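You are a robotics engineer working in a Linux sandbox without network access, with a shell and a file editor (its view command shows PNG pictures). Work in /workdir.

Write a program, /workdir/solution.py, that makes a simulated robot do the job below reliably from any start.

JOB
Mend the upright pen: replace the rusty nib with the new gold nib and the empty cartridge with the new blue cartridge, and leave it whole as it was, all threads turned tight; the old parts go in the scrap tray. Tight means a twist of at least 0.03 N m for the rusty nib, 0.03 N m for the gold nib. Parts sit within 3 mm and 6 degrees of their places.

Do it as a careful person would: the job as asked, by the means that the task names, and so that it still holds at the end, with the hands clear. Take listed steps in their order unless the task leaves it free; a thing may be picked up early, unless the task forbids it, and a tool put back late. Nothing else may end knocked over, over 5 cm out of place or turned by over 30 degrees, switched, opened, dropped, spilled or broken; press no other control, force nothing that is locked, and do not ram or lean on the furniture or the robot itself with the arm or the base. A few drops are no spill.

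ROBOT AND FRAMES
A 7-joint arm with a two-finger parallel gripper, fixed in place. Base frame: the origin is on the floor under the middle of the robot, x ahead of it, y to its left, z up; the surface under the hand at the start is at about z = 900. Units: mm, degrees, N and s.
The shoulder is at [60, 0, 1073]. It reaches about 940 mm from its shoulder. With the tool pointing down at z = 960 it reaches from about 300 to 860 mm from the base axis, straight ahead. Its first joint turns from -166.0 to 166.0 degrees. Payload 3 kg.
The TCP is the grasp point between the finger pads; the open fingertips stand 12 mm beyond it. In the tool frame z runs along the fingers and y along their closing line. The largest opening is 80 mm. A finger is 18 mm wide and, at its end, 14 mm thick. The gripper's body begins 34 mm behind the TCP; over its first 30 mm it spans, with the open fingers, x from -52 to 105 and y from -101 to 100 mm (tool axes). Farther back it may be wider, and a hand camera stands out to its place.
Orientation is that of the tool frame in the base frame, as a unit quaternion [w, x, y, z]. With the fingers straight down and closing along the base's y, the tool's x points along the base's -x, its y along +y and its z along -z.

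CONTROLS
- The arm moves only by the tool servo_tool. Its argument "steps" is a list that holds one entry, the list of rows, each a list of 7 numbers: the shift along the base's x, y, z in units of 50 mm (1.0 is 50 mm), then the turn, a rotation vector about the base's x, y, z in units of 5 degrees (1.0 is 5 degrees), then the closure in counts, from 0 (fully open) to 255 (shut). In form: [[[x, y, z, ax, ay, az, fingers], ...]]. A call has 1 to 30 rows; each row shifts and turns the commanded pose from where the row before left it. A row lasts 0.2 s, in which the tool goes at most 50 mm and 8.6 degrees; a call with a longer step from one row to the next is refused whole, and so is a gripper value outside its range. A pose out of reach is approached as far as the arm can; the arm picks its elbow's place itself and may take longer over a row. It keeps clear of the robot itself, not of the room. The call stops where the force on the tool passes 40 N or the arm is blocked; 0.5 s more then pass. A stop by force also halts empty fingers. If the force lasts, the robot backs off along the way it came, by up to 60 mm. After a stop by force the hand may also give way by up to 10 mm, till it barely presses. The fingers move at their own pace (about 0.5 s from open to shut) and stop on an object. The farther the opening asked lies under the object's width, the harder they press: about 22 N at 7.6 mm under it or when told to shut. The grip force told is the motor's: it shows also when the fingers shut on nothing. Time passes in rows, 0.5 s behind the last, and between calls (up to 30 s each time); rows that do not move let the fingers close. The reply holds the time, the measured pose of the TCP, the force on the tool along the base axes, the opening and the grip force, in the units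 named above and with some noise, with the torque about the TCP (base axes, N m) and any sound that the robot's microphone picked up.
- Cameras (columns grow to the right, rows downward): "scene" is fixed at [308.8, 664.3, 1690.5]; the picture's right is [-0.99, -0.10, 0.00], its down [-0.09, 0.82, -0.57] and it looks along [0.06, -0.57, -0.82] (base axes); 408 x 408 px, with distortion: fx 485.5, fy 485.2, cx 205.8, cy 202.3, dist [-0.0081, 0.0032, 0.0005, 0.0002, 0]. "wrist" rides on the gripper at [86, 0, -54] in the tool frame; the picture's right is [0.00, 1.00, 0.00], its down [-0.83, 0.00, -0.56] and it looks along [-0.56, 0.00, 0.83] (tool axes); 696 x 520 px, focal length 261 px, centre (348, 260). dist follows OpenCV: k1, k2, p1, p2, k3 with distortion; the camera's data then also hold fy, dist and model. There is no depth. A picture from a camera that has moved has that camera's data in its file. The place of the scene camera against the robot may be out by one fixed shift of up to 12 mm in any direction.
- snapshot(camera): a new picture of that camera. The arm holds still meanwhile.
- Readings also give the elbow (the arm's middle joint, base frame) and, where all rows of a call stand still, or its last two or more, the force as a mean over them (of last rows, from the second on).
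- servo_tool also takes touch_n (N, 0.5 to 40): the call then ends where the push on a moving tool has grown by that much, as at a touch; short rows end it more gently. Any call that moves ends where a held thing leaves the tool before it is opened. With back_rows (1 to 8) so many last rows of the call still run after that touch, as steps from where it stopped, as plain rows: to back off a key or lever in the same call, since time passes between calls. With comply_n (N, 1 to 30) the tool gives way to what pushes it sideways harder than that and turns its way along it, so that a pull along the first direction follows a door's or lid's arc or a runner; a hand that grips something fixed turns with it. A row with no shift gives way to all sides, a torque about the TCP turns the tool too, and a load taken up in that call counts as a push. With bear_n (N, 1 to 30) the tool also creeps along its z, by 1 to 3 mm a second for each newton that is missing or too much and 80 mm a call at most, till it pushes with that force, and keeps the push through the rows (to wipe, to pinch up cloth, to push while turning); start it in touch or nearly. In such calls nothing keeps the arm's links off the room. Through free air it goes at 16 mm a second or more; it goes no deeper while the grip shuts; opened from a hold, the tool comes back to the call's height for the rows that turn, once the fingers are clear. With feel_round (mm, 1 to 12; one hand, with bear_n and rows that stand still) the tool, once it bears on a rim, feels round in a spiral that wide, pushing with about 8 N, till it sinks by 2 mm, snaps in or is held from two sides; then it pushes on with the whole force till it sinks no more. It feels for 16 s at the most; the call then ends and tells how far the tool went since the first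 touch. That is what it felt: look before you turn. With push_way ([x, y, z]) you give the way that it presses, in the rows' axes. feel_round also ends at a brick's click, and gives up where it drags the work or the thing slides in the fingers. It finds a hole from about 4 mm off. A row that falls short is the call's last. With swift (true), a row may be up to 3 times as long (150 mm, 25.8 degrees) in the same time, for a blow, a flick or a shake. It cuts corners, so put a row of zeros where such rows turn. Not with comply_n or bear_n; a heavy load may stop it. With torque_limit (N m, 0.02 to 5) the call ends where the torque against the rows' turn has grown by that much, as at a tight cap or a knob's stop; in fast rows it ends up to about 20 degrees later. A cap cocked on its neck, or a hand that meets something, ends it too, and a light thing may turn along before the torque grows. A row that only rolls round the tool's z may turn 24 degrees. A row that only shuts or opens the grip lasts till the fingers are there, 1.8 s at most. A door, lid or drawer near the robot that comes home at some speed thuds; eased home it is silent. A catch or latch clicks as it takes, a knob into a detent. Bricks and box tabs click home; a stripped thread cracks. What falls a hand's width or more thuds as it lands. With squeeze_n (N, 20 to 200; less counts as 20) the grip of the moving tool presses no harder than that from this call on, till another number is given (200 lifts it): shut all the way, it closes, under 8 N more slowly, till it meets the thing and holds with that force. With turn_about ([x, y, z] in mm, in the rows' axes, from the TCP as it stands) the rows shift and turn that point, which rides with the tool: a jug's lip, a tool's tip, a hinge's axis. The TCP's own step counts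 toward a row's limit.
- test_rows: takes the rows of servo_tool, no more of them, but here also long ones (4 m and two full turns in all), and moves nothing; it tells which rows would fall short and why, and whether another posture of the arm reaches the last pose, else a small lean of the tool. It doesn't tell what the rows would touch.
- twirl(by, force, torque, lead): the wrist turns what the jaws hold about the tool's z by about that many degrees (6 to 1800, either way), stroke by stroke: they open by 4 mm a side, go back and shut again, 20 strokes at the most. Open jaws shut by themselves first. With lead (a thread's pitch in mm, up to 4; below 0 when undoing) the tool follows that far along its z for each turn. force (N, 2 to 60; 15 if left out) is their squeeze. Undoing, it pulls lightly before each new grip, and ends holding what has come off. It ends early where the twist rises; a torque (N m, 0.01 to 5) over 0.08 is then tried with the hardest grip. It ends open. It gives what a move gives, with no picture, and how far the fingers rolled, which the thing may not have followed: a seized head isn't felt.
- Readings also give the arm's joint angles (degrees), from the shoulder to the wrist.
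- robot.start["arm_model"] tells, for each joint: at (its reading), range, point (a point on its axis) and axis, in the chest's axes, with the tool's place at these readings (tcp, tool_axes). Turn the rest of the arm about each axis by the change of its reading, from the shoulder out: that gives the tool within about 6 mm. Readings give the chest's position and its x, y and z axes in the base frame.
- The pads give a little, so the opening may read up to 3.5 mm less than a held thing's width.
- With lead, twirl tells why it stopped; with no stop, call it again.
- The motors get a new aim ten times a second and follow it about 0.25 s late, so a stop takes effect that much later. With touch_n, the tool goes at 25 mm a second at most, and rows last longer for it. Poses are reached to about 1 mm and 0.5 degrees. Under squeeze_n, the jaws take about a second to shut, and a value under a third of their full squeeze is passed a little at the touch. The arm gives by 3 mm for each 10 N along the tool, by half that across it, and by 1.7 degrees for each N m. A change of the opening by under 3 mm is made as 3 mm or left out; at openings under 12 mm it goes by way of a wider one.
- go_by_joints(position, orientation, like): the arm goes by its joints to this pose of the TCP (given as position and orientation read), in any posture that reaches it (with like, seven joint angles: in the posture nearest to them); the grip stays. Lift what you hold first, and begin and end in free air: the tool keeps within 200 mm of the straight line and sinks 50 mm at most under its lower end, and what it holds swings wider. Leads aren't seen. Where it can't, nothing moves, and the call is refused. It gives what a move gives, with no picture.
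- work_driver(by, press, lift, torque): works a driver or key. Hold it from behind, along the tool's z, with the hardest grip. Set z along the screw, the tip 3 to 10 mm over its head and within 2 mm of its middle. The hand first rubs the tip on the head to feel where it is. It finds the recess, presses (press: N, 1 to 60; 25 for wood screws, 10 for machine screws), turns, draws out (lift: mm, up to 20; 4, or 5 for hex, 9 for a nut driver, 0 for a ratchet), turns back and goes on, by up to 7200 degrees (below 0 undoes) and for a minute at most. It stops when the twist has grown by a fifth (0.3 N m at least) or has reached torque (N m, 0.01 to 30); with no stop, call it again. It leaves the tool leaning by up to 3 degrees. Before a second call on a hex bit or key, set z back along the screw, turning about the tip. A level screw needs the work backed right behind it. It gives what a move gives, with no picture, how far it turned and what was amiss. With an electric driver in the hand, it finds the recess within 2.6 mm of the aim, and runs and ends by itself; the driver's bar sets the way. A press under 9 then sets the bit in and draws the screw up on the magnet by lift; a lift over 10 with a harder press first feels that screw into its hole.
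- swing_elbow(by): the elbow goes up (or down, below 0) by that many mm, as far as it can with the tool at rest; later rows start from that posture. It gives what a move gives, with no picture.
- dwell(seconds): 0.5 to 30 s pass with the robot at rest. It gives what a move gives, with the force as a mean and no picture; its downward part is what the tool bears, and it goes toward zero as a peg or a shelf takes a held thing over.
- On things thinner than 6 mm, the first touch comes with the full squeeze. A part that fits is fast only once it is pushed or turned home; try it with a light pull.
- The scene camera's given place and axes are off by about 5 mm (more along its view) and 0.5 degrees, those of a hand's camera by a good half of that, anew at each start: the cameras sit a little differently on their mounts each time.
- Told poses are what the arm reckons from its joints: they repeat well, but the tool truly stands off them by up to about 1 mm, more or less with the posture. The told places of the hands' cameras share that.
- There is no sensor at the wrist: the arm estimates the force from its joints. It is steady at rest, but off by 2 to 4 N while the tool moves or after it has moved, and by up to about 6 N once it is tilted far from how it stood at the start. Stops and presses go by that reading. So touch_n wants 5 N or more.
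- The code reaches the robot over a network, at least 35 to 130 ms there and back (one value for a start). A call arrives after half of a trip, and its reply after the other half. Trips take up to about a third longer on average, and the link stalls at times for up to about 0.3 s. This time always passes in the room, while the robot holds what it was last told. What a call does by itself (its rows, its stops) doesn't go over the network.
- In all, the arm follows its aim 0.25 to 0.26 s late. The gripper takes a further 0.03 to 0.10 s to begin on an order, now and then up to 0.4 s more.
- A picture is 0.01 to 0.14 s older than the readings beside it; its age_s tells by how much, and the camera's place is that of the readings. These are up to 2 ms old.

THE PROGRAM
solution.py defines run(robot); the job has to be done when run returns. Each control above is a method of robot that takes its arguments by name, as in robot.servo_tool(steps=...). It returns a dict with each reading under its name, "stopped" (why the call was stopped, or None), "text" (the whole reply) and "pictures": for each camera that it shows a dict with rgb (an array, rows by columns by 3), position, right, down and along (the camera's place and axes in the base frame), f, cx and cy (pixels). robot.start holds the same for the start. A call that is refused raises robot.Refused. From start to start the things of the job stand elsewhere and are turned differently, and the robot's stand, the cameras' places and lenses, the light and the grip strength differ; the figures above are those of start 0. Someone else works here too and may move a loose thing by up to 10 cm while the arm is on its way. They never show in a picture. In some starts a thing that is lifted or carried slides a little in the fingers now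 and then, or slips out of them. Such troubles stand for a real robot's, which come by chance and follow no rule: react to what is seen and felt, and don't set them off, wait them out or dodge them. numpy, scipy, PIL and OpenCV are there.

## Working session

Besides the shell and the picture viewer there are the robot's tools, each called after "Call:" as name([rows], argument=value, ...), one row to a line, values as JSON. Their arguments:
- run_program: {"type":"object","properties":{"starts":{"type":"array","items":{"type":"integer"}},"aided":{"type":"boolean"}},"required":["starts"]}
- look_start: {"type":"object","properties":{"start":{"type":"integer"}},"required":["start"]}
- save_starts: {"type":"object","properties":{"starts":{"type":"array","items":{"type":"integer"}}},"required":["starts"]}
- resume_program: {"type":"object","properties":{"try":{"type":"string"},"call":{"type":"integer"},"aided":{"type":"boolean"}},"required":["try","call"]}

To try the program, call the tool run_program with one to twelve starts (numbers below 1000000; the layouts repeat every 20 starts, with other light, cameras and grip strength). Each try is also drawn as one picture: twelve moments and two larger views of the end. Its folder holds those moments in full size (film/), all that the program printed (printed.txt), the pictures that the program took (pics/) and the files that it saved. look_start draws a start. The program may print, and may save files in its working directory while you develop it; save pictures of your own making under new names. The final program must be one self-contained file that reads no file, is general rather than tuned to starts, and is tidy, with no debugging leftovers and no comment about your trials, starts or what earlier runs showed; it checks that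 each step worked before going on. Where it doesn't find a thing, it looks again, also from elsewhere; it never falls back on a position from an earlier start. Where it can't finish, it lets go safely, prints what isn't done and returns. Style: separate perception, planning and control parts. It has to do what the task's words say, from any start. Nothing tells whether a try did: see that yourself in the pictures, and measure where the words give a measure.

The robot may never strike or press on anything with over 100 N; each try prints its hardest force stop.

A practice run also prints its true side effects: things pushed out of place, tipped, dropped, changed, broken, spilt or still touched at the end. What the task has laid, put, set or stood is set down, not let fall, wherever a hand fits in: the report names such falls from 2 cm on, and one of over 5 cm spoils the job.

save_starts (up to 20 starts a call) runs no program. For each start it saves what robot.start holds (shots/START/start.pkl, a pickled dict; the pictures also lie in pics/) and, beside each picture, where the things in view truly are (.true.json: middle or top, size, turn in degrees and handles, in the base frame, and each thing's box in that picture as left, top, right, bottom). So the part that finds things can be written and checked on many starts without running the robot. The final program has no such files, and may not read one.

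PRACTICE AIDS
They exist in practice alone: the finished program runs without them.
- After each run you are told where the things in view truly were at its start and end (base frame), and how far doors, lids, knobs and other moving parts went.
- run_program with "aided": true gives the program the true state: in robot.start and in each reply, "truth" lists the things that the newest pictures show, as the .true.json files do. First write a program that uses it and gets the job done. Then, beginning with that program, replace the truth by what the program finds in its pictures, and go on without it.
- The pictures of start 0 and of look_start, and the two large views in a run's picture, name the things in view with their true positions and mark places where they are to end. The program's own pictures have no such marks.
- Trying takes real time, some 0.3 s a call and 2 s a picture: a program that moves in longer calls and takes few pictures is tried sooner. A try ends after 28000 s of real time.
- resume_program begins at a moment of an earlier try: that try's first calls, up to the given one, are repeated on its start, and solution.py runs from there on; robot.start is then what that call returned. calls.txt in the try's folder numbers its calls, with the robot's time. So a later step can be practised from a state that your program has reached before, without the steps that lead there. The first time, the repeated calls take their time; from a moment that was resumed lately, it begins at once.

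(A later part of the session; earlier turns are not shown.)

Call:
run_program(starts=[3009,3013,3005,3016,3017,3010], aided=true)

```text
start 3009: the program ran to its end; ended at 529 s after 276 calls; force stops 0; side effects: pen barrel tipped; pen barrel was pushed out of place; picture: runs/075_start3009/film.png
truly, at the start (base frame, mm): blue cartridge middle [43.0, 549.0, 941.0], turned -16.0 degrees; gold nib middle [0.0, 561.0, 957.0], turned -16.0 degrees; pen cap middle [183.0, 480.0, 1017.0], turned -45.0 degrees; scrap tray top [290.0, 375.0, 904.0], turned -45.0 degrees; spares block middle [43.0, 549.0, 915.0], turned -16.0 degrees; pen barrel middle [184.0, 481.0, 943.0], turned -45.0 degrees
truly, at the end (base frame, mm): blue cartridge middle [43.0, 549.0, 941.0], turned -16.0 degrees; gold nib middle [0.0, 561.0, 957.0], turned -16.0 degrees; pen cap middle [86.0, 537.0, 955.0], turned -79.0 degrees; rusty nib middle [275.0, 358.0, 910.0], turned 84.0 degrees; empty cartridge middle [297.0, 365.0, 908.0], turned -97.0 degrees; scrap tray top [290.0, 375.0, 904.0], turned -45.0 degrees; pen barrel middle [250.0, 534.0, 907.0], turned -46.0 degrees; spares block middle [43.0, 549.0, 915.0], turned -16.0 degrees; scrap tray middle [290.0, 375.0, 909.0], turned -45.0 degrees; blank jotter middle [251.0, 668.0, 903.0], turned -49.0 degrees; blank jotter middle [177.0, 742.0, 903.0], turned -42.0 degrees; blank jotter middle [520.0, 400.0, 903.0], turned -46.0 degrees
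truly, parts that move: maker bench drawer one slides from 0 (shut) to 331 (open) mm: 0 at the start, 0 to 0 on the way, 0 at the end; hot foil press power switch turns from -45 (shut) to 45 (open) degrees: -45 at the start, -45 to -45 on the way, -45 at the end; hot foil press die slides from 0 (shut) to 18 (open) mm: -0 at the start, -0 to -0 on the way, -0 at the end; hot foil press table slides from 0 (shut) to 130 (open) mm: 0 at the start, 0 to 0 on the way, 0 at the end; hot foil press ram slides from 0 (shut) to 36 (open) mm: -0 at the start, -0 to -0 on the way, -0 at the end
INJ at [ 164.  484. 1052.]
Looking again: the empty cartridge is not between the fingers.
Stopped: the barrel does not stand in its stand. Not done: fitting the blue cartridge, screwing the gold nib tight, putting the cap on.

start 3013: the program ran to its end; ended at 700 s after 372 calls; force stops 1, the hardest at 47 N; side effects: none; picture: runs/075_start3013/film.png
truly, at the start (base frame, mm): blue cartridge middle [271.0, 224.0, 941.0], turned -87.0 degrees; gold nib middle [268.0, 269.0, 957.0], turned -87.0 degrees; pen cap middle [369.0, 210.0, 1017.0], turned -90.0 degrees; scrap tray top [370.0, 60.0, 904.0], turned -90.0 degrees
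truly, at the end (base frame, mm): pen cap middle [368.0, 210.0, 1017.0], turned -92.0 degrees; rusty nib middle [378.0, 96.0, 910.0], turned 47.0 degrees; empty cartridge middle [510.0, 188.0, 936.0], turned 39.0 degrees; scrap tray top [370.0, 60.0, 904.0], turned -90.0 degrees; pen barrel middle [370.0, 210.0, 943.0], turned -68.0 degrees; spares block middle [270.0, 224.0, 915.0], turned -87.0 degrees; scrap tray middle [370.0, 60.0, 909.0], turned -90.0 degrees; blank jotter middle [550.0, 295.0, 903.0], turned -94.0 degrees; blank jotter middle [550.0, 400.0, 903.0], turned -87.0 degrees; hot foil press ram middle [755.0, 80.0, 1086.0], slid to -0.0 (shut 0.0, open 36.0); blank jotter middle [550.0, -85.0, 903.0], turned -91.0 degrees; hot foil press power switch middle [770.0, 270.0, 986.0], turned to -45.0 degrees (shut -45.0, open 45.0); hot foil press die middle [755.0, 80.0, 969.0], slid to -0.0 (shut 0.0, open 18.0)
truly, parts that move: hot foil press ram slides from 0 (shut) to 36 (open) mm: -0 at the start, -0 to -0 on the way, -0 at the end; hot foil press lever turns from 0 (shut) to 65 (open) degrees: -0 at the start, -0 to -0 on the way, -0 at the end; hot foil press power switch turns from -45 (shut) to 45 (open) degrees: -45 at the start, -45 to -45 on the way, -45 at the end; hot foil press die slides from 0 (shut) to 18 (open) mm: -0 at the start, -0 to -0 on the way, -0 at the end; hot foil press table slides from 0 (shut) to 130 (open) mm: 0 at the start, 0 to 0 on the way, 0 at the end; maker bench drawer one slides from 0 (shut) to 331 (open) mm: 0 at the start, 0 to 0 on the way, 0 at the end; maker bench drawer two slides from 0 (shut) to 331 (open) mm: 0 at the start, 0 to 0 on the way, 0 at the end
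INJ at [ 360.  223. 1052.]
Looking again: the empty cartridge is not between the fingers.
The pen is mended.
Not done: scrapping the empty cartridge, since the arm could not get to where it has to work.

start 3005: the program ran to its end; ended at 782 s after 405 calls; force stops 0; side effects: none; picture: runs/075_start3005/film.png
truly, at the start (base frame, mm): blue cartridge middle [341.0, 334.0, 941.0], turned -90.0 degrees; gold nib middle [341.0, 379.0, 957.0], turned -90.0 degrees; pen cap middle [469.0, 210.0, 1017.0], turned -90.0 degrees; scrap tray top [470.0, 60.0, 904.0], turned -90.0 degrees; spares block middle [341.0, 334.0, 915.0], turned -90.0 degrees; pen barrel middle [470.0, 210.0, 943.0], turned -90.0 degrees
truly, at the end (base frame, mm): pen cap middle [469.0, 210.0, 1017.0], turned -97.0 degrees; rusty nib middle [468.0, 92.0, 910.0], turned 27.0 degrees; empty cartridge middle [478.0, 36.0, 908.0], turned 155.0 degrees; scrap tray top [470.0, 60.0, 904.0], turned -90.0 degrees; pen barrel middle [470.0, 210.0, 943.0], turned -119.0 degrees; scrap tray middle [470.0, 60.0, 909.0], turned -90.0 degrees; spares block middle [341.0, 334.0, 915.0], turned -90.0 degrees; blank jotter middle [650.0, 295.0, 903.0], turned -94.0 degrees; blank jotter middle [650.0, 400.0, 903.0], turned -87.0 degrees; maker bench drawer one middle [497.0, 185.0, 750.0], slid to 0.0 (shut 0.0, open 331.0); hot foil press ram middle [855.0, 80.0, 1086.0], slid to -0.0 (shut 0.0, open 36.0); blank jotter middle [650.0, -85.0, 903.0], turned -91.0 degrees; hot foil press power switch middle [870.0, 270.0, 986.0], turned to -45.0 degrees (shut -45.0, open 45.0); hot foil press die middle [855.0, 80.0, 969.0], slid to -0.0 (shut 0.0, open 18.0)
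truly, parts that move: maker bench drawer one slides from 0 (shut) to 331 (open) mm: 0 at the start, 0 to 0 on the way, 0 at the end; hot foil press power switch turns from -45 (shut) to 45 (open) degrees: -45 at the start, -45 to -45 on the way, -45 at the end; hot foil press die slides from 0 (shut) to 18 (open) mm: -0 at the start, -0 to -0 on the way, -0 at the end; hot foil press table slides from 0 (shut) to 130 (open) mm: 0 at the start, 0 to 0 on the way, 0 at the end; maker bench drawer two slides from 0 (shut) to 331 (open) mm: 0 at the start, 0 to 0 on the way, 0 at the end; hot foil press ram slides from 0 (shut) to 36 (open) mm: -0 at the start, -0 to -0 on the way, -0 at the end
INJ at [ 462.  228. 1052.]
Looking again: the empty cartridge is not between the fingers.
The pen is mended.

start 3016: the program ran to its end; ended at 755 s after 406 calls; force stops 0; side effects: none; picture: runs/075_start3016/film.png
truly, at the start (base frame, mm): blue cartridge middle [281.0, 330.0, 941.0], turned -77.0 degrees; gold nib middle [270.0, 374.0, 957.0], turned -77.0 degrees; pen cap middle [369.0, 310.0, 1017.0], turned -90.0 degrees; scrap tray top [370.0, 160.0, 904.0], turned -90.0 degrees; pen barrel middle [370.0, 310.0, 943.0], turned -90.0 degrees; spares block middle [281.0, 330.0, 915.0], turned -77.0 degrees; scrap tray middle [370.0, 160.0, 909.0], turned -90.0 degrees; blank jotter middle [550.0, 395.0, 903.0], turned -94.0 degrees
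truly, at the end (base frame, mm): pen cap middle [369.0, 310.0, 1017.0], turned -91.0 degrees; rusty nib middle [380.0, 193.0, 910.0], turned 40.0 degrees; empty cartridge middle [373.0, 137.0, 908.0], turned 89.0 degrees; scrap tray top [370.0, 160.0, 904.0], turned -90.0 degrees; pen barrel middle [370.0, 310.0, 943.0], turned -76.0 degrees; spares block middle [280.0, 330.0, 915.0], turned -78.0 degrees; scrap tray middle [370.0, 160.0, 909.0], turned -90.0 degrees; blank jotter middle [549.0, 394.0, 903.0], turned -94.0 degrees; blank jotter middle [550.0, 500.0, 903.0], turned -87.0 degrees; hot foil press ram middle [755.0, 180.0, 1086.0], slid to -0.0 (shut 0.0, open 36.0); blank jotter middle [550.0, 15.0, 903.0], turned -91.0 degrees; hot foil press die middle [755.0, 180.0, 969.0], slid to -0.0 (shut 0.0, open 18.0)
truly, parts that move: maker bench drawer one slides from 0 (shut) to 331 (open) mm: 0 at the start, 0 to 0 on the way, 0 at the end; hot foil press ram slides from 0 (shut) to 36 (open) mm: -0 at the start, -0 to -0 on the way, -0 at the end; hot foil press die slides from 0 (shut) to 18 (open) mm: -0 at the start, -0 to -0 on the way, -0 at the end; hot foil press table slides from 0 (shut) to 130 (open) mm: 0 at the start, 0 to 0 on the way, 0 at the end; hot foil press power switch turns from -45 (shut) to 45 (open) degrees: -45 at the start, -45 to -45 on the way, -45 at the end; maker bench drawer two slides from 0 (shut) to 331 (open) mm: 0 at the start, 0 to 0 on the way, 0 at the end
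INJ at [ 356.  323. 1052.]
Looking again: the empty cartridge is not between the fingers.
The pen is mended.

start 3017: the program ran to its end; ended at 696 s after 365 calls; force stops 0; side effects: none; picture: runs/075_start3017/film.png
truly, at the start (base frame, mm): blue cartridge middle [350.0, 369.0, 941.0], turned -98.0 degrees; gold nib middle [356.0, 414.0, 957.0], turned -98.0 degrees; pen cap middle [419.0, 210.0, 1017.0], turned -90.0 degrees; scrap tray top [420.0, 60.0, 904.0], turned -90.0 degrees; hot foil press lever middle [793.0, -27.0, 1222.0], turned to -0.0 degrees (shut 0.0, open 65.0); blank jotter middle [600.0, -85.0, 903.0], turned -91.0 degrees; padded envelope middle [575.0, -245.0, 903.0], turned -88.0 degrees; scrap tray middle [420.0, 60.0, 909.0], turned -90.0 degrees; padded envelope middle [675.0, -245.0, 903.0], turned -87.0 degrees; hot foil press ram middle [805.0, 80.0, 1086.0], slid to -0.0 (shut 0.0, open 36.0); pen barrel middle [420.0, 210.0, 943.0], turned -90.0 degrees; wax melter power switch middle [833.0, -247.0, 976.0], turned to -45.0 degrees (shut -45.0, open 45.0); hot foil press die middle [805.0, 80.0, 969.0], slid to -0.0 (shut 0.0, open 18.0)
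truly, at the end (base frame, mm): pen cap middle [418.0, 211.0, 1017.0], turned -94.0 degrees; rusty nib middle [416.0, 85.0, 910.0], turned -144.0 degrees; empty cartridge middle [423.0, 37.0, 908.0], turned -139.0 degrees; scrap tray top [420.0, 60.0, 904.0], turned -90.0 degrees; pen barrel middle [420.0, 210.0, 943.0], turned -88.0 degrees; scrap tray middle [420.0, 60.0, 909.0], turned -90.0 degrees; spares block middle [348.0, 369.0, 915.0], turned -99.0 degrees; blank jotter middle [600.0, 295.0, 903.0], turned -94.0 degrees; maker bench drawer one middle [447.0, 185.0, 750.0], slid to 0.0 (shut 0.0, open 331.0); blank jotter middle [600.0, -85.0, 903.0], turned -91.0 degrees
truly, parts that move: hot foil press lever turns from 0 (shut) to 65 (open) degrees: -0 at the start, -0 to -0 on the way, -0 at the end; hot foil press ram slides from 0 (shut) to 36 (open) mm: -0 at the start, -0 to -0 on the way, -0 at the end; wax melter power switch turns from -45 (shut) to 45 (open) degrees: -45 at the start, -45 to -45 on the way, -45 at the end; hot foil press die slides from 0 (shut) to 18 (open) mm: -0 at the start, -0 to -0 on the way, -0 at the end; maker bench drawer one slides from 0 (shut) to 331 (open) mm: 0 at the start, 0 to 0 on the way, 0 at the end; hot foil press power switch turns from -45 (shut) to 45 (open) degrees: -45 at the start, -45 to -45 on the way, -45 at the end; hot foil press table slides from 0 (shut) to 130 (open) mm: 0 at the start, 0 to 0 on the way, 0 at the end; maker bench drawer two slides from 0 (shut) to 331 (open) mm: 0 at the start, 0 to 0 on the way, 0 at the end
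INJ at [ 409.  227. 1052.]
Looking again: the empty cartridge is not between the fingers.
The pen is mended.

start 3010: the program ran to its end; ended at 737 s after 393 calls; force stops 0; side effects: none; picture: runs/075_start3010/film.png
truly, at the start (base frame, mm): blue cartridge middle [337.0, 473.0, 941.0], turned -119.0 degrees; gold nib middle [359.0, 513.0, 957.0], turned -119.0 degrees; pen cap middle [419.0, 310.0, 1017.0], turned -90.0 degrees; scrap tray top [420.0, 160.0, 904.0], turned -90.0 degrees; pen barrel middle [420.0, 310.0, 943.0], turned -90.0 degrees; spares block middle [337.0, 473.0, 915.0], turned -119.0 degrees; scrap tray middle [420.0, 160.0, 909.0], turned -90.0 degrees; blank jotter middle [600.0, 395.0, 903.0], turned -94.0 degrees
truly, at the end (base frame, mm): pen cap middle [418.0, 310.0, 1017.0], turned -89.0 degrees; rusty nib middle [417.0, 182.0, 910.0], turned 38.0 degrees; empty cartridge middle [417.0, 134.0, 908.0], turned 8.0 degrees; scrap tray top [420.0, 160.0, 904.0], turned -90.0 degrees; pen barrel middle [420.0, 310.0, 943.0], turned -118.0 degrees; scrap tray middle [420.0, 160.0, 909.0], turned -90.0 degrees; spares block middle [337.0, 473.0, 915.0], turned -119.0 degrees; blank jotter middle [600.0, 395.0, 903.0], turned -94.0 degrees; blank jotter middle [600.0, 500.0, 903.0], turned -87.0 degrees; hot foil press ram middle [805.0, 180.0, 1086.0], slid to -0.0 (shut 0.0, open 36.0); blank jotter middle [600.0, 15.0, 903.0], turned -91.0 degrees; hot foil press power switch middle [820.0, 370.0, 986.0], turned to -45.0 degrees (shut -45.0, open 45.0); hot foil press die middle [805.0, 180.0, 969.0], slid to -0.0 (shut 0.0, open 18.0); hot foil press lever middle [793.0, 73.0, 1222.0], turned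 to -0.0 degrees (shut 0.0, open 65.0)
truly, parts that move: maker bench drawer one slides from 0 (shut) to 331 (open) mm: 0 at the start, 0 to 0 on the way, 0 at the end; hot foil press ram slides from 0 (shut) to 36 (open) mm: -0 at the start, -0 to -0 on the way, -0 at the end; hot foil press power switch turns from -45 (shut) to 45 (open) degrees: -45 at the start, -45 to -45 on the way, -45 at the end; hot foil press die slides from 0 (shut) to 18 (open) mm: -0 at the start, -0 to -0 on the way, -0 at the end; hot foil press table slides from 0 (shut) to 130 (open) mm: 0 at the start, 0 to 0 on the way, 0 at the end; maker bench drawer two slides from 0 (shut) to 331 (open) mm: 0 at the start, 0 to 0 on the way, 0 at the end; hot foil press lever turns from 0 (shut) to 65 (open) degrees: -0 at the start, -0 to -0 on the way, -0 at the end
INJ at [ 409.  322. 1052.]
Looking again: the empty cartridge is not between the fingers.
The pen is mended.
```

```bash
cd /workdir; awk '/> carry empty/{f=1} f' runs/075_start3009/trace.txt | sed 's/ELBOW.*\]//' | grep -v "servo t.*1[01][0-9][0-9].[0-9]\] F.* w 2[01].[0-9] *$" | cut -c1-230 | head -75
```

```text
      > carry empty cartridge <function Job.scrap.<locals>.deliver at 0x7fd04f1baca0>
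        > lift empty cartridge
        > retrieve empty cartridge
          > limber
            #160 servo t 294.2 [197.3, 532.8, 1281.1] F [0.6, -1.9, 1.6] w 21.2 
            #161 swing t 295.1 [197.1, 533.0, 1280.6] F [-0.3, -1.4, 1.7] w 21.2  out of reach, approached as far as the arm can: row 1
            #162 go_by t 298.9 [197.1, 533.1, 1279.5] F [-0.2, -1.4, 2.1] w 21.2 
          > find_loose empty cartridge [183.8, 479.5, 1066.3]
            #164 snap [183.9, 478.9, 1125.0] empty cartridge [184, 481, 999] y-63.0 t1; pen barrel [184, 481, 943] y-66.0 t0
            #166 snap [183.7, 478.9, 1125.1] 
            #168 snap [183.6, 478.7, 1125.0] 
            #170 snap [183.5, 478.8, 1125.5] 
            < spot_part [[184.1, 480.4, 973.2],[0.0, 0.0, 1.0]]
            #172 snap [184.2, 479.2, 1080.4] 
            #174 snap [184.3, 480.1, 1080.5] 
            #176 snap [184.4, 480.0, 1080.8] 
            #178 snap [184.4, 480.0, 1080.3] 
            < spot_part [[184.9, 480.6, 973.0],[0.0, 0.0, 1.0]]
          < find_loose [[184.9, 480.6, 973.0],[0.0, 0.0, 1.0],[V,V,V,V]]
          > limber
            #180 servo t 337.1 [197.0, 532.1, 1280.6] F [-0.1, -0.8, 1.2] w 21.2 
            #181 swing t 338.1 [196.8, 531.8, 1279.9] F [-0.5, -0.3, 3.0] w 21.2  out of reach, approached as far as the arm can: row 1
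            #182 go_by t 341.5 [197.3, 532.6, 1279.6] F [-1.0, -0.1, 0.7] w 21.2
          > take_standing empty cartridge [184.9, 480.6, 973.0] [V,V,V,V]
            < choose_yaw 75.43
            > grip empty cartridge [184.9, 480.6, 1041.5] 75.43
              #183 servo t 342.6 [197.2, 532.8, 1279.5] F [-0.97, -0.05, 0.61] w 21.2
              #186 servo t 348.9 [184.1, 480.7, 1042.6] F [-0.93, 0.23, 1.28] w 4.1
            < grip False
          < take_standing False
          > plan_righting empty cartridge [184.9, 480.6, 973.0] [0.0, 0.0, 1.0] []
          < plan_righting [Pick(pose=(np.float64(-30.0), 0, array([ 184.87792813,  480.64377458, 1040.79309222])), opening=np.float64(17.0), span=7, foot=array([ 0.        ,  0.        , 67.79999994]), axis=array([ 0.,  0., -1.]))
          > move_over empty cartridge Pick(pose=(np.float64(-30.0), 0, array([ 184.87792813,  480.64377458, 1040.79309222])), opening=np.float64(17.0), span=7, foot=array([ 0.        ,  0.        , 67.79999994]), axis=array([ 0., 
            #191 servo t 364.2 [183.8, 480.6, 1067.9] F [-0.97, -0.35, 1.01] w 17.1
            > sink -30.00 0 [184.9, 480.6, 1040.8] 12
              #192 servo t 368.4 [184.4, 480.8, 1065.7] F [-0.91, 0.75, 1.03] w 17.1
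              #193 servo t 369.4 [184.4, 480.8, 1065.7] F [-0.87, 0.73, 1.11] w 17.1
              #194 servo t 370.2 [184.4, 480.8, 1060.8] F [-0.5, -0.5, 2.1] w 17.1
              #195 servo t 372.8 [184.6, 480.9, 1040.8] F [-0.3, 0.4, 1.9] w 17.1
            < sink True
            #196 servo t 374.4 [184.6, 480.8, 1041.3] F [-0.61, 0.14, 3.78] w 4.9
            #197 servo t 375.8 [184.1, 480.4, 1086.8] F [-1.2, -0.4, 0.5] w 4.9
            > sink -39.75 0.00 [283.6, 560.5, 967.8] 6
              #199 servo t 378.3 [283.3, 560.7, 1087.6] F [0.66, -0.21, 1.95] w 4.9
              #200 servo t 379.3 [283.2, 560.7, 1087.4] F [0.28, -0.52, 1.9] w 4.9
              #201 servo t 383.9 [283.0, 560.9, 987.7] F [-0.8, -1.1, 1.3] w 4.9
              #202 servo t 384.9 [282.8, 560.8, 987.5] F [-0.7, -0.9, 0.0] w 4.9
              #203 servo t 385.9 [284.2, 560.2, 987.3] F [-0.4, -1.0, 0.1] w 4.9
              #204 servo t 387.9 [284.1, 560.3, 979.2] F [-2.4, -0.5, 1.5] w 4.9 stopped in row 7: the force on the tool changed by as much a
            < sink False
            > sink -15.75 0.00 [283.6, 560.5, 967.8] 6
              #206 servo t 391.0 [283.1, 560.8, 1087.4] F [-0.68, -0.52, 1.82] w 4.9
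              #207 servo t 392.0 [283.1, 560.8, 1087.3] F [-0.7, -0.4, 1.63] w 4.9
              #208 servo t 396.6 [283.1, 561.0, 986.4] F [-1.4, -1.1, 1.1] w 4.9
              #209 servo t 397.6 [283.8, 560.2, 987.9] F [-1.1, -1.2, 1.5] w 4.9
              #210 servo t 399.6 [283.6, 560.6, 979.3] F [-0.9, -1.0, 2.7] w 4.6 stopped in row 7: the force on the tool changed by as much a
            < sink False
            > sink 8.25 0.00 [283.6, 560.5, 967.8] 6
              #212 servo t 402.6 [283.3, 560.6, 1086.7] F [-1.07, -1.38, 1.5] w 4.6
              #213 servo t 403.6 [283.3, 560.6, 1086.7] F [-1.1, -1.32, 1.54] w 4.6
              #214 servo t 408.2 [283.8, 560.3, 986.6] F [-1.0, -0.5, 1.1] w 4.6
              #215 servo t 409.2 [283.8, 560.4, 987.0] F [-1.0, -0.8, 1.1] w 4.6
              #216 servo t 411.3 [283.7, 560.6, 979.4] F [-1.7, -0.9, 1.8] w 4.6 stopped in row 7: the force on the tool changed by as much a
            < sink False
            > sink 32.25 0.00 [283.6, 560.5, 967.8] 6
              #218 servo t 414.4 [283.7, 560.5, 1086.9] F [-0.84, -0.55, 1.05] w 4.6
              #219 servo t 415.4 [283.7, 560.5, 1086.9] F [-0.88, -0.58, 1.18] w 4.6
              #220 servo t 419.9 [283.9, 560.7, 986.3] F [-0.6, 0.1, 1.8] w 4.6
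              #221 servo t 420.9 [283.7, 560.6, 987.5] F [-0.5, -0.4, 1.4] w 4.6
              #222 servo t 422.9 [283.2, 560.1, 979.4] F [-0.2, -1.3, 2.1] w 4.6 stopped in row 7: the force on the tool changed by as much a
            < sink False
            > sink 56.25 0.00 [283.6, 560.5, 967.8] 6
              #224 servo t 425.9 [283.6, 560.4, 1087.0] F [-1.77, -0.36, 2.44] w 4.6
              #225 servo t 426.8 [283.5, 560.5, 1086.9] F [-1.9, -0.35, 2.5] w 4.6
              #226 servo t 431.4 [283.8, 561.1, 986.8] F [-0.6, -0.2, 1.2] w 4.6
```

```bash
cd /workdir && awk '/> carry empty/{f=1} /> fit_new/{f=0} f' runs/075_start3013/trace.txt | sed 's/ELBOW [-0-9]* \[[^]]*\]//' | cut -c1-230 | grep -v "snap \[[^]]*\] *$" | head -110
```

```text
      > carry empty cartridge <function Job.scrap.<locals>.deliver at 0x7faab3f1c0e0>
        > lift empty cartridge
        > retrieve empty cartridge
          > limber
          > find_loose empty cartridge [369.0, 207.5, 1064.9]
            #157 servo t 284.8 [369.4, 206.7, 1124.0] F [-0.06, -0.84, -0.1] w 21.1 
            #158 snap [369.4, 206.7, 1124.0] empty cartridge [362, 218, 1004] y-110.0 t20; pen barrel [370, 210, 943] y-87.0 t0
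            #159 servo t 288.7 [369.1, 206.8, 1124.2] F [0.27, -1.41, 0.17] w 21.1
            #161 servo t 292.6 [369.4, 206.5, 1124.3] F [0.1, -1.05, 0.85] w 21.1
            #163 servo t 296.5 [369.3, 206.7, 1123.9] F [-0.29, -0.31, 0.21] w 21.1 
            < spot_part [[370.1, 210.6, 972.1],[-0.2, 0.2, 0.9]]
            #165 servo t 300.1 [362.2, 217.4, 1074.4] F [-0.46, -0.01, 0.2] w 21.1 
            #167 servo t 303.9 [362.2, 217.5, 1074.5] F [-0.38, 0.21, 0.28] w 21.1
            #169 servo t 307.8 [362.1, 217.1, 1074.5] F [0.25, -0.6, 0.46] w 21.1
            #171 servo t 311.7 [362.4, 217.0, 1074.8] F [0.36, -0.66, 0.05] w 21.1 
            < spot_part [[371.0, 210.0, 973.6],[-0.3, 0.2, 0.9]]
          < find_loose [[371.0, 210.0, 973.6],[-0.3, 0.2, 0.9],[V,V,V,V]]
          > limber
            #173 servo t 316.9 [362.2, 217.1, 1104.4] F [-1.08, 0.03, 0.1] w 21.1
            #174 servo t 319.4 [516.1, 306.8, 1279.0] F [-0.6, -0.1, 1.2] w 21.1
            #175 swing t 320.3 [516.4, 306.5, 1278.5] F [-0.5, -0.5, 0.9] w 21.1 out of reach, approached as far as the arm can: row 1
            #176 go_by t 321.2 [515.8, 308.5, 1279.7] F [0.7, -0.3, -0.3] w 21.1
          > plan_righting empty cartridge [371.0, 210.0, 973.6] [-0.3, 0.2, 0.9] []
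          < plan_righting [Pick(pose=(np.float64(139.14103679159973), 0, array([ 355.70004444,  223.25235842, 1037.85432841])), opening=np.float64(17.0), span=7, foot=array([20.28509379,  0.        , 64.2669369 ]), axis=array([-0.
          > move_over empty cartridge Pick(pose=(np.float64(139.14103679159973), 0, array([ 355.70004444,  223.25235842, 1037.85432841])), opening=np.float64(17.0), span=7, foot=array([20.28509379,  0.        , 64.2669369 ]), axis
            #179 servo t 334.7 [515.9, 308.2, 1280.0] F [0.31, -0.17, 0.45] w 16.9
            > sink 139.14 0 [355.7, 223.3, 1037.9] 12
              #180 servo t 338.9 [355.8, 223.2, 1066.1] F [-0.87, -1.07, -0.33] w 16.9
              #181 servo t 339.9 [355.9, 223.2, 1066.0] F [-0.89, -1.48, -0.21] w 16.9
              #182 servo t 340.9 [355.7, 223.5, 1058.4] F [0.2, 0.2, 0.5] w 16.9
              #183 servo t 343.4 [355.7, 223.0, 1038.2] F [-0.2, -0.2, 0.9] w 16.9
            < sink True
            #184 servo t 345.0 [355.7, 223.0, 1038.3] F [-0.23, -0.17, 0.83] w 6.2
            #185 servo t 346.6 [355.4, 222.5, 1087.7] F [0.3, 0.0, 0.5] w 6.2
            > sink -73.13 -19.76 [508.8, 192.0, 967.3] 6
              #187 servo t 353.3 [509.9, 190.7, 1087.4] F [-0.1, 0.1, -0.4] w 6.2
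              #188 servo t 354.1 [509.8, 190.7, 1087.5] F [-0.03, 0.18, -0.32] w 6.2
              #189 servo t 355.4 [510.2, 190.9, 1088.4] F [0.4, -0.6, 0.0] w 6.2
              #190 servo t 360.0 [509.6, 190.7, 987.6] F [0.9, 0.2, 0.7] w 6.2
              #191 servo t 361.0 [509.1, 191.4, 987.4] F [0.0, -0.9, 1.5] w 6.2
              #192 servo t 362.0 [509.1, 191.4, 987.4] F [0.0, -0.9, 1.5] w 6.2
              #193 servo t 363.0 [508.6, 191.9, 987.3] F [-0.8, -0.6, 0.8] w 6.2
              #194 servo t 365.8 [508.7, 192.2, 971.2] F [0.0, -0.7, 1.2] w 6.2 stopped in row 11: the force on the tool changed by as much 
            < sink True
            #195 servo t 366.9 [508.8, 192.2, 971.2] F [0.07, -0.65, 0.31] w 21.3
            #196 servo t 369.1 [508.4, 191.8, 1065.1] F [-0.1, -0.1, 0.6] w 21.3
          < move_over True
          > find_loose empty cartridge [508.4, 191.8, 1065.1]
            #197 servo t 371.5 [508.4, 191.6, 1124.8] F [0.27, -0.54, 0.45] w 21.3
            #198 snap [508.4, 191.6, 1124.8] empty cartridge [510, 188, 936] y39.0 t0
            #199 servo t 375.4 [508.7, 191.6, 1124.8] F [-0.27, -0.06, 0.13] w 21.3
            #201 servo t 379.3 [508.5, 191.3, 1124.9] F [0.06, -0.03, 0.53] w 21.3
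            #203 servo t 383.2 [508.7, 191.5, 1124.7] F [0.08, -0.12, 0.74] w 21.3
            < spot_part [[750.1, 139.0, 924.6],[-1.0, -0.0, 0.0]]
            #205 servo t 387.5 [684.5, 147.9, 1074.2] F [-1.7, 0.4, 1.1] w 21.3 stopped in row 11: the force on the tool passed its limit at
    > seen_in_tray empty cartridge
      > measure_tray
        #206 servo t 391.1 [371.5, 56.9, 1065.4] F [-0.09, -0.93, 0.97] w 21.3
        > find_tray [V] [372.5, 56.5, 0.0]
          < spot_tray [[366.5, 59.5, 0.0],90]
      #208 servo t 394.7 [365.8, 59.1, 1064.8] F [0.28, 0.1, 0.45] w 21.3
      #210 servo t 398.3 [365.9, 59.4, 1064.8] F [0.68, -0.08, 0.83] w 21.3
      < spot_part None
    < seen_in_tray False
> limber
```

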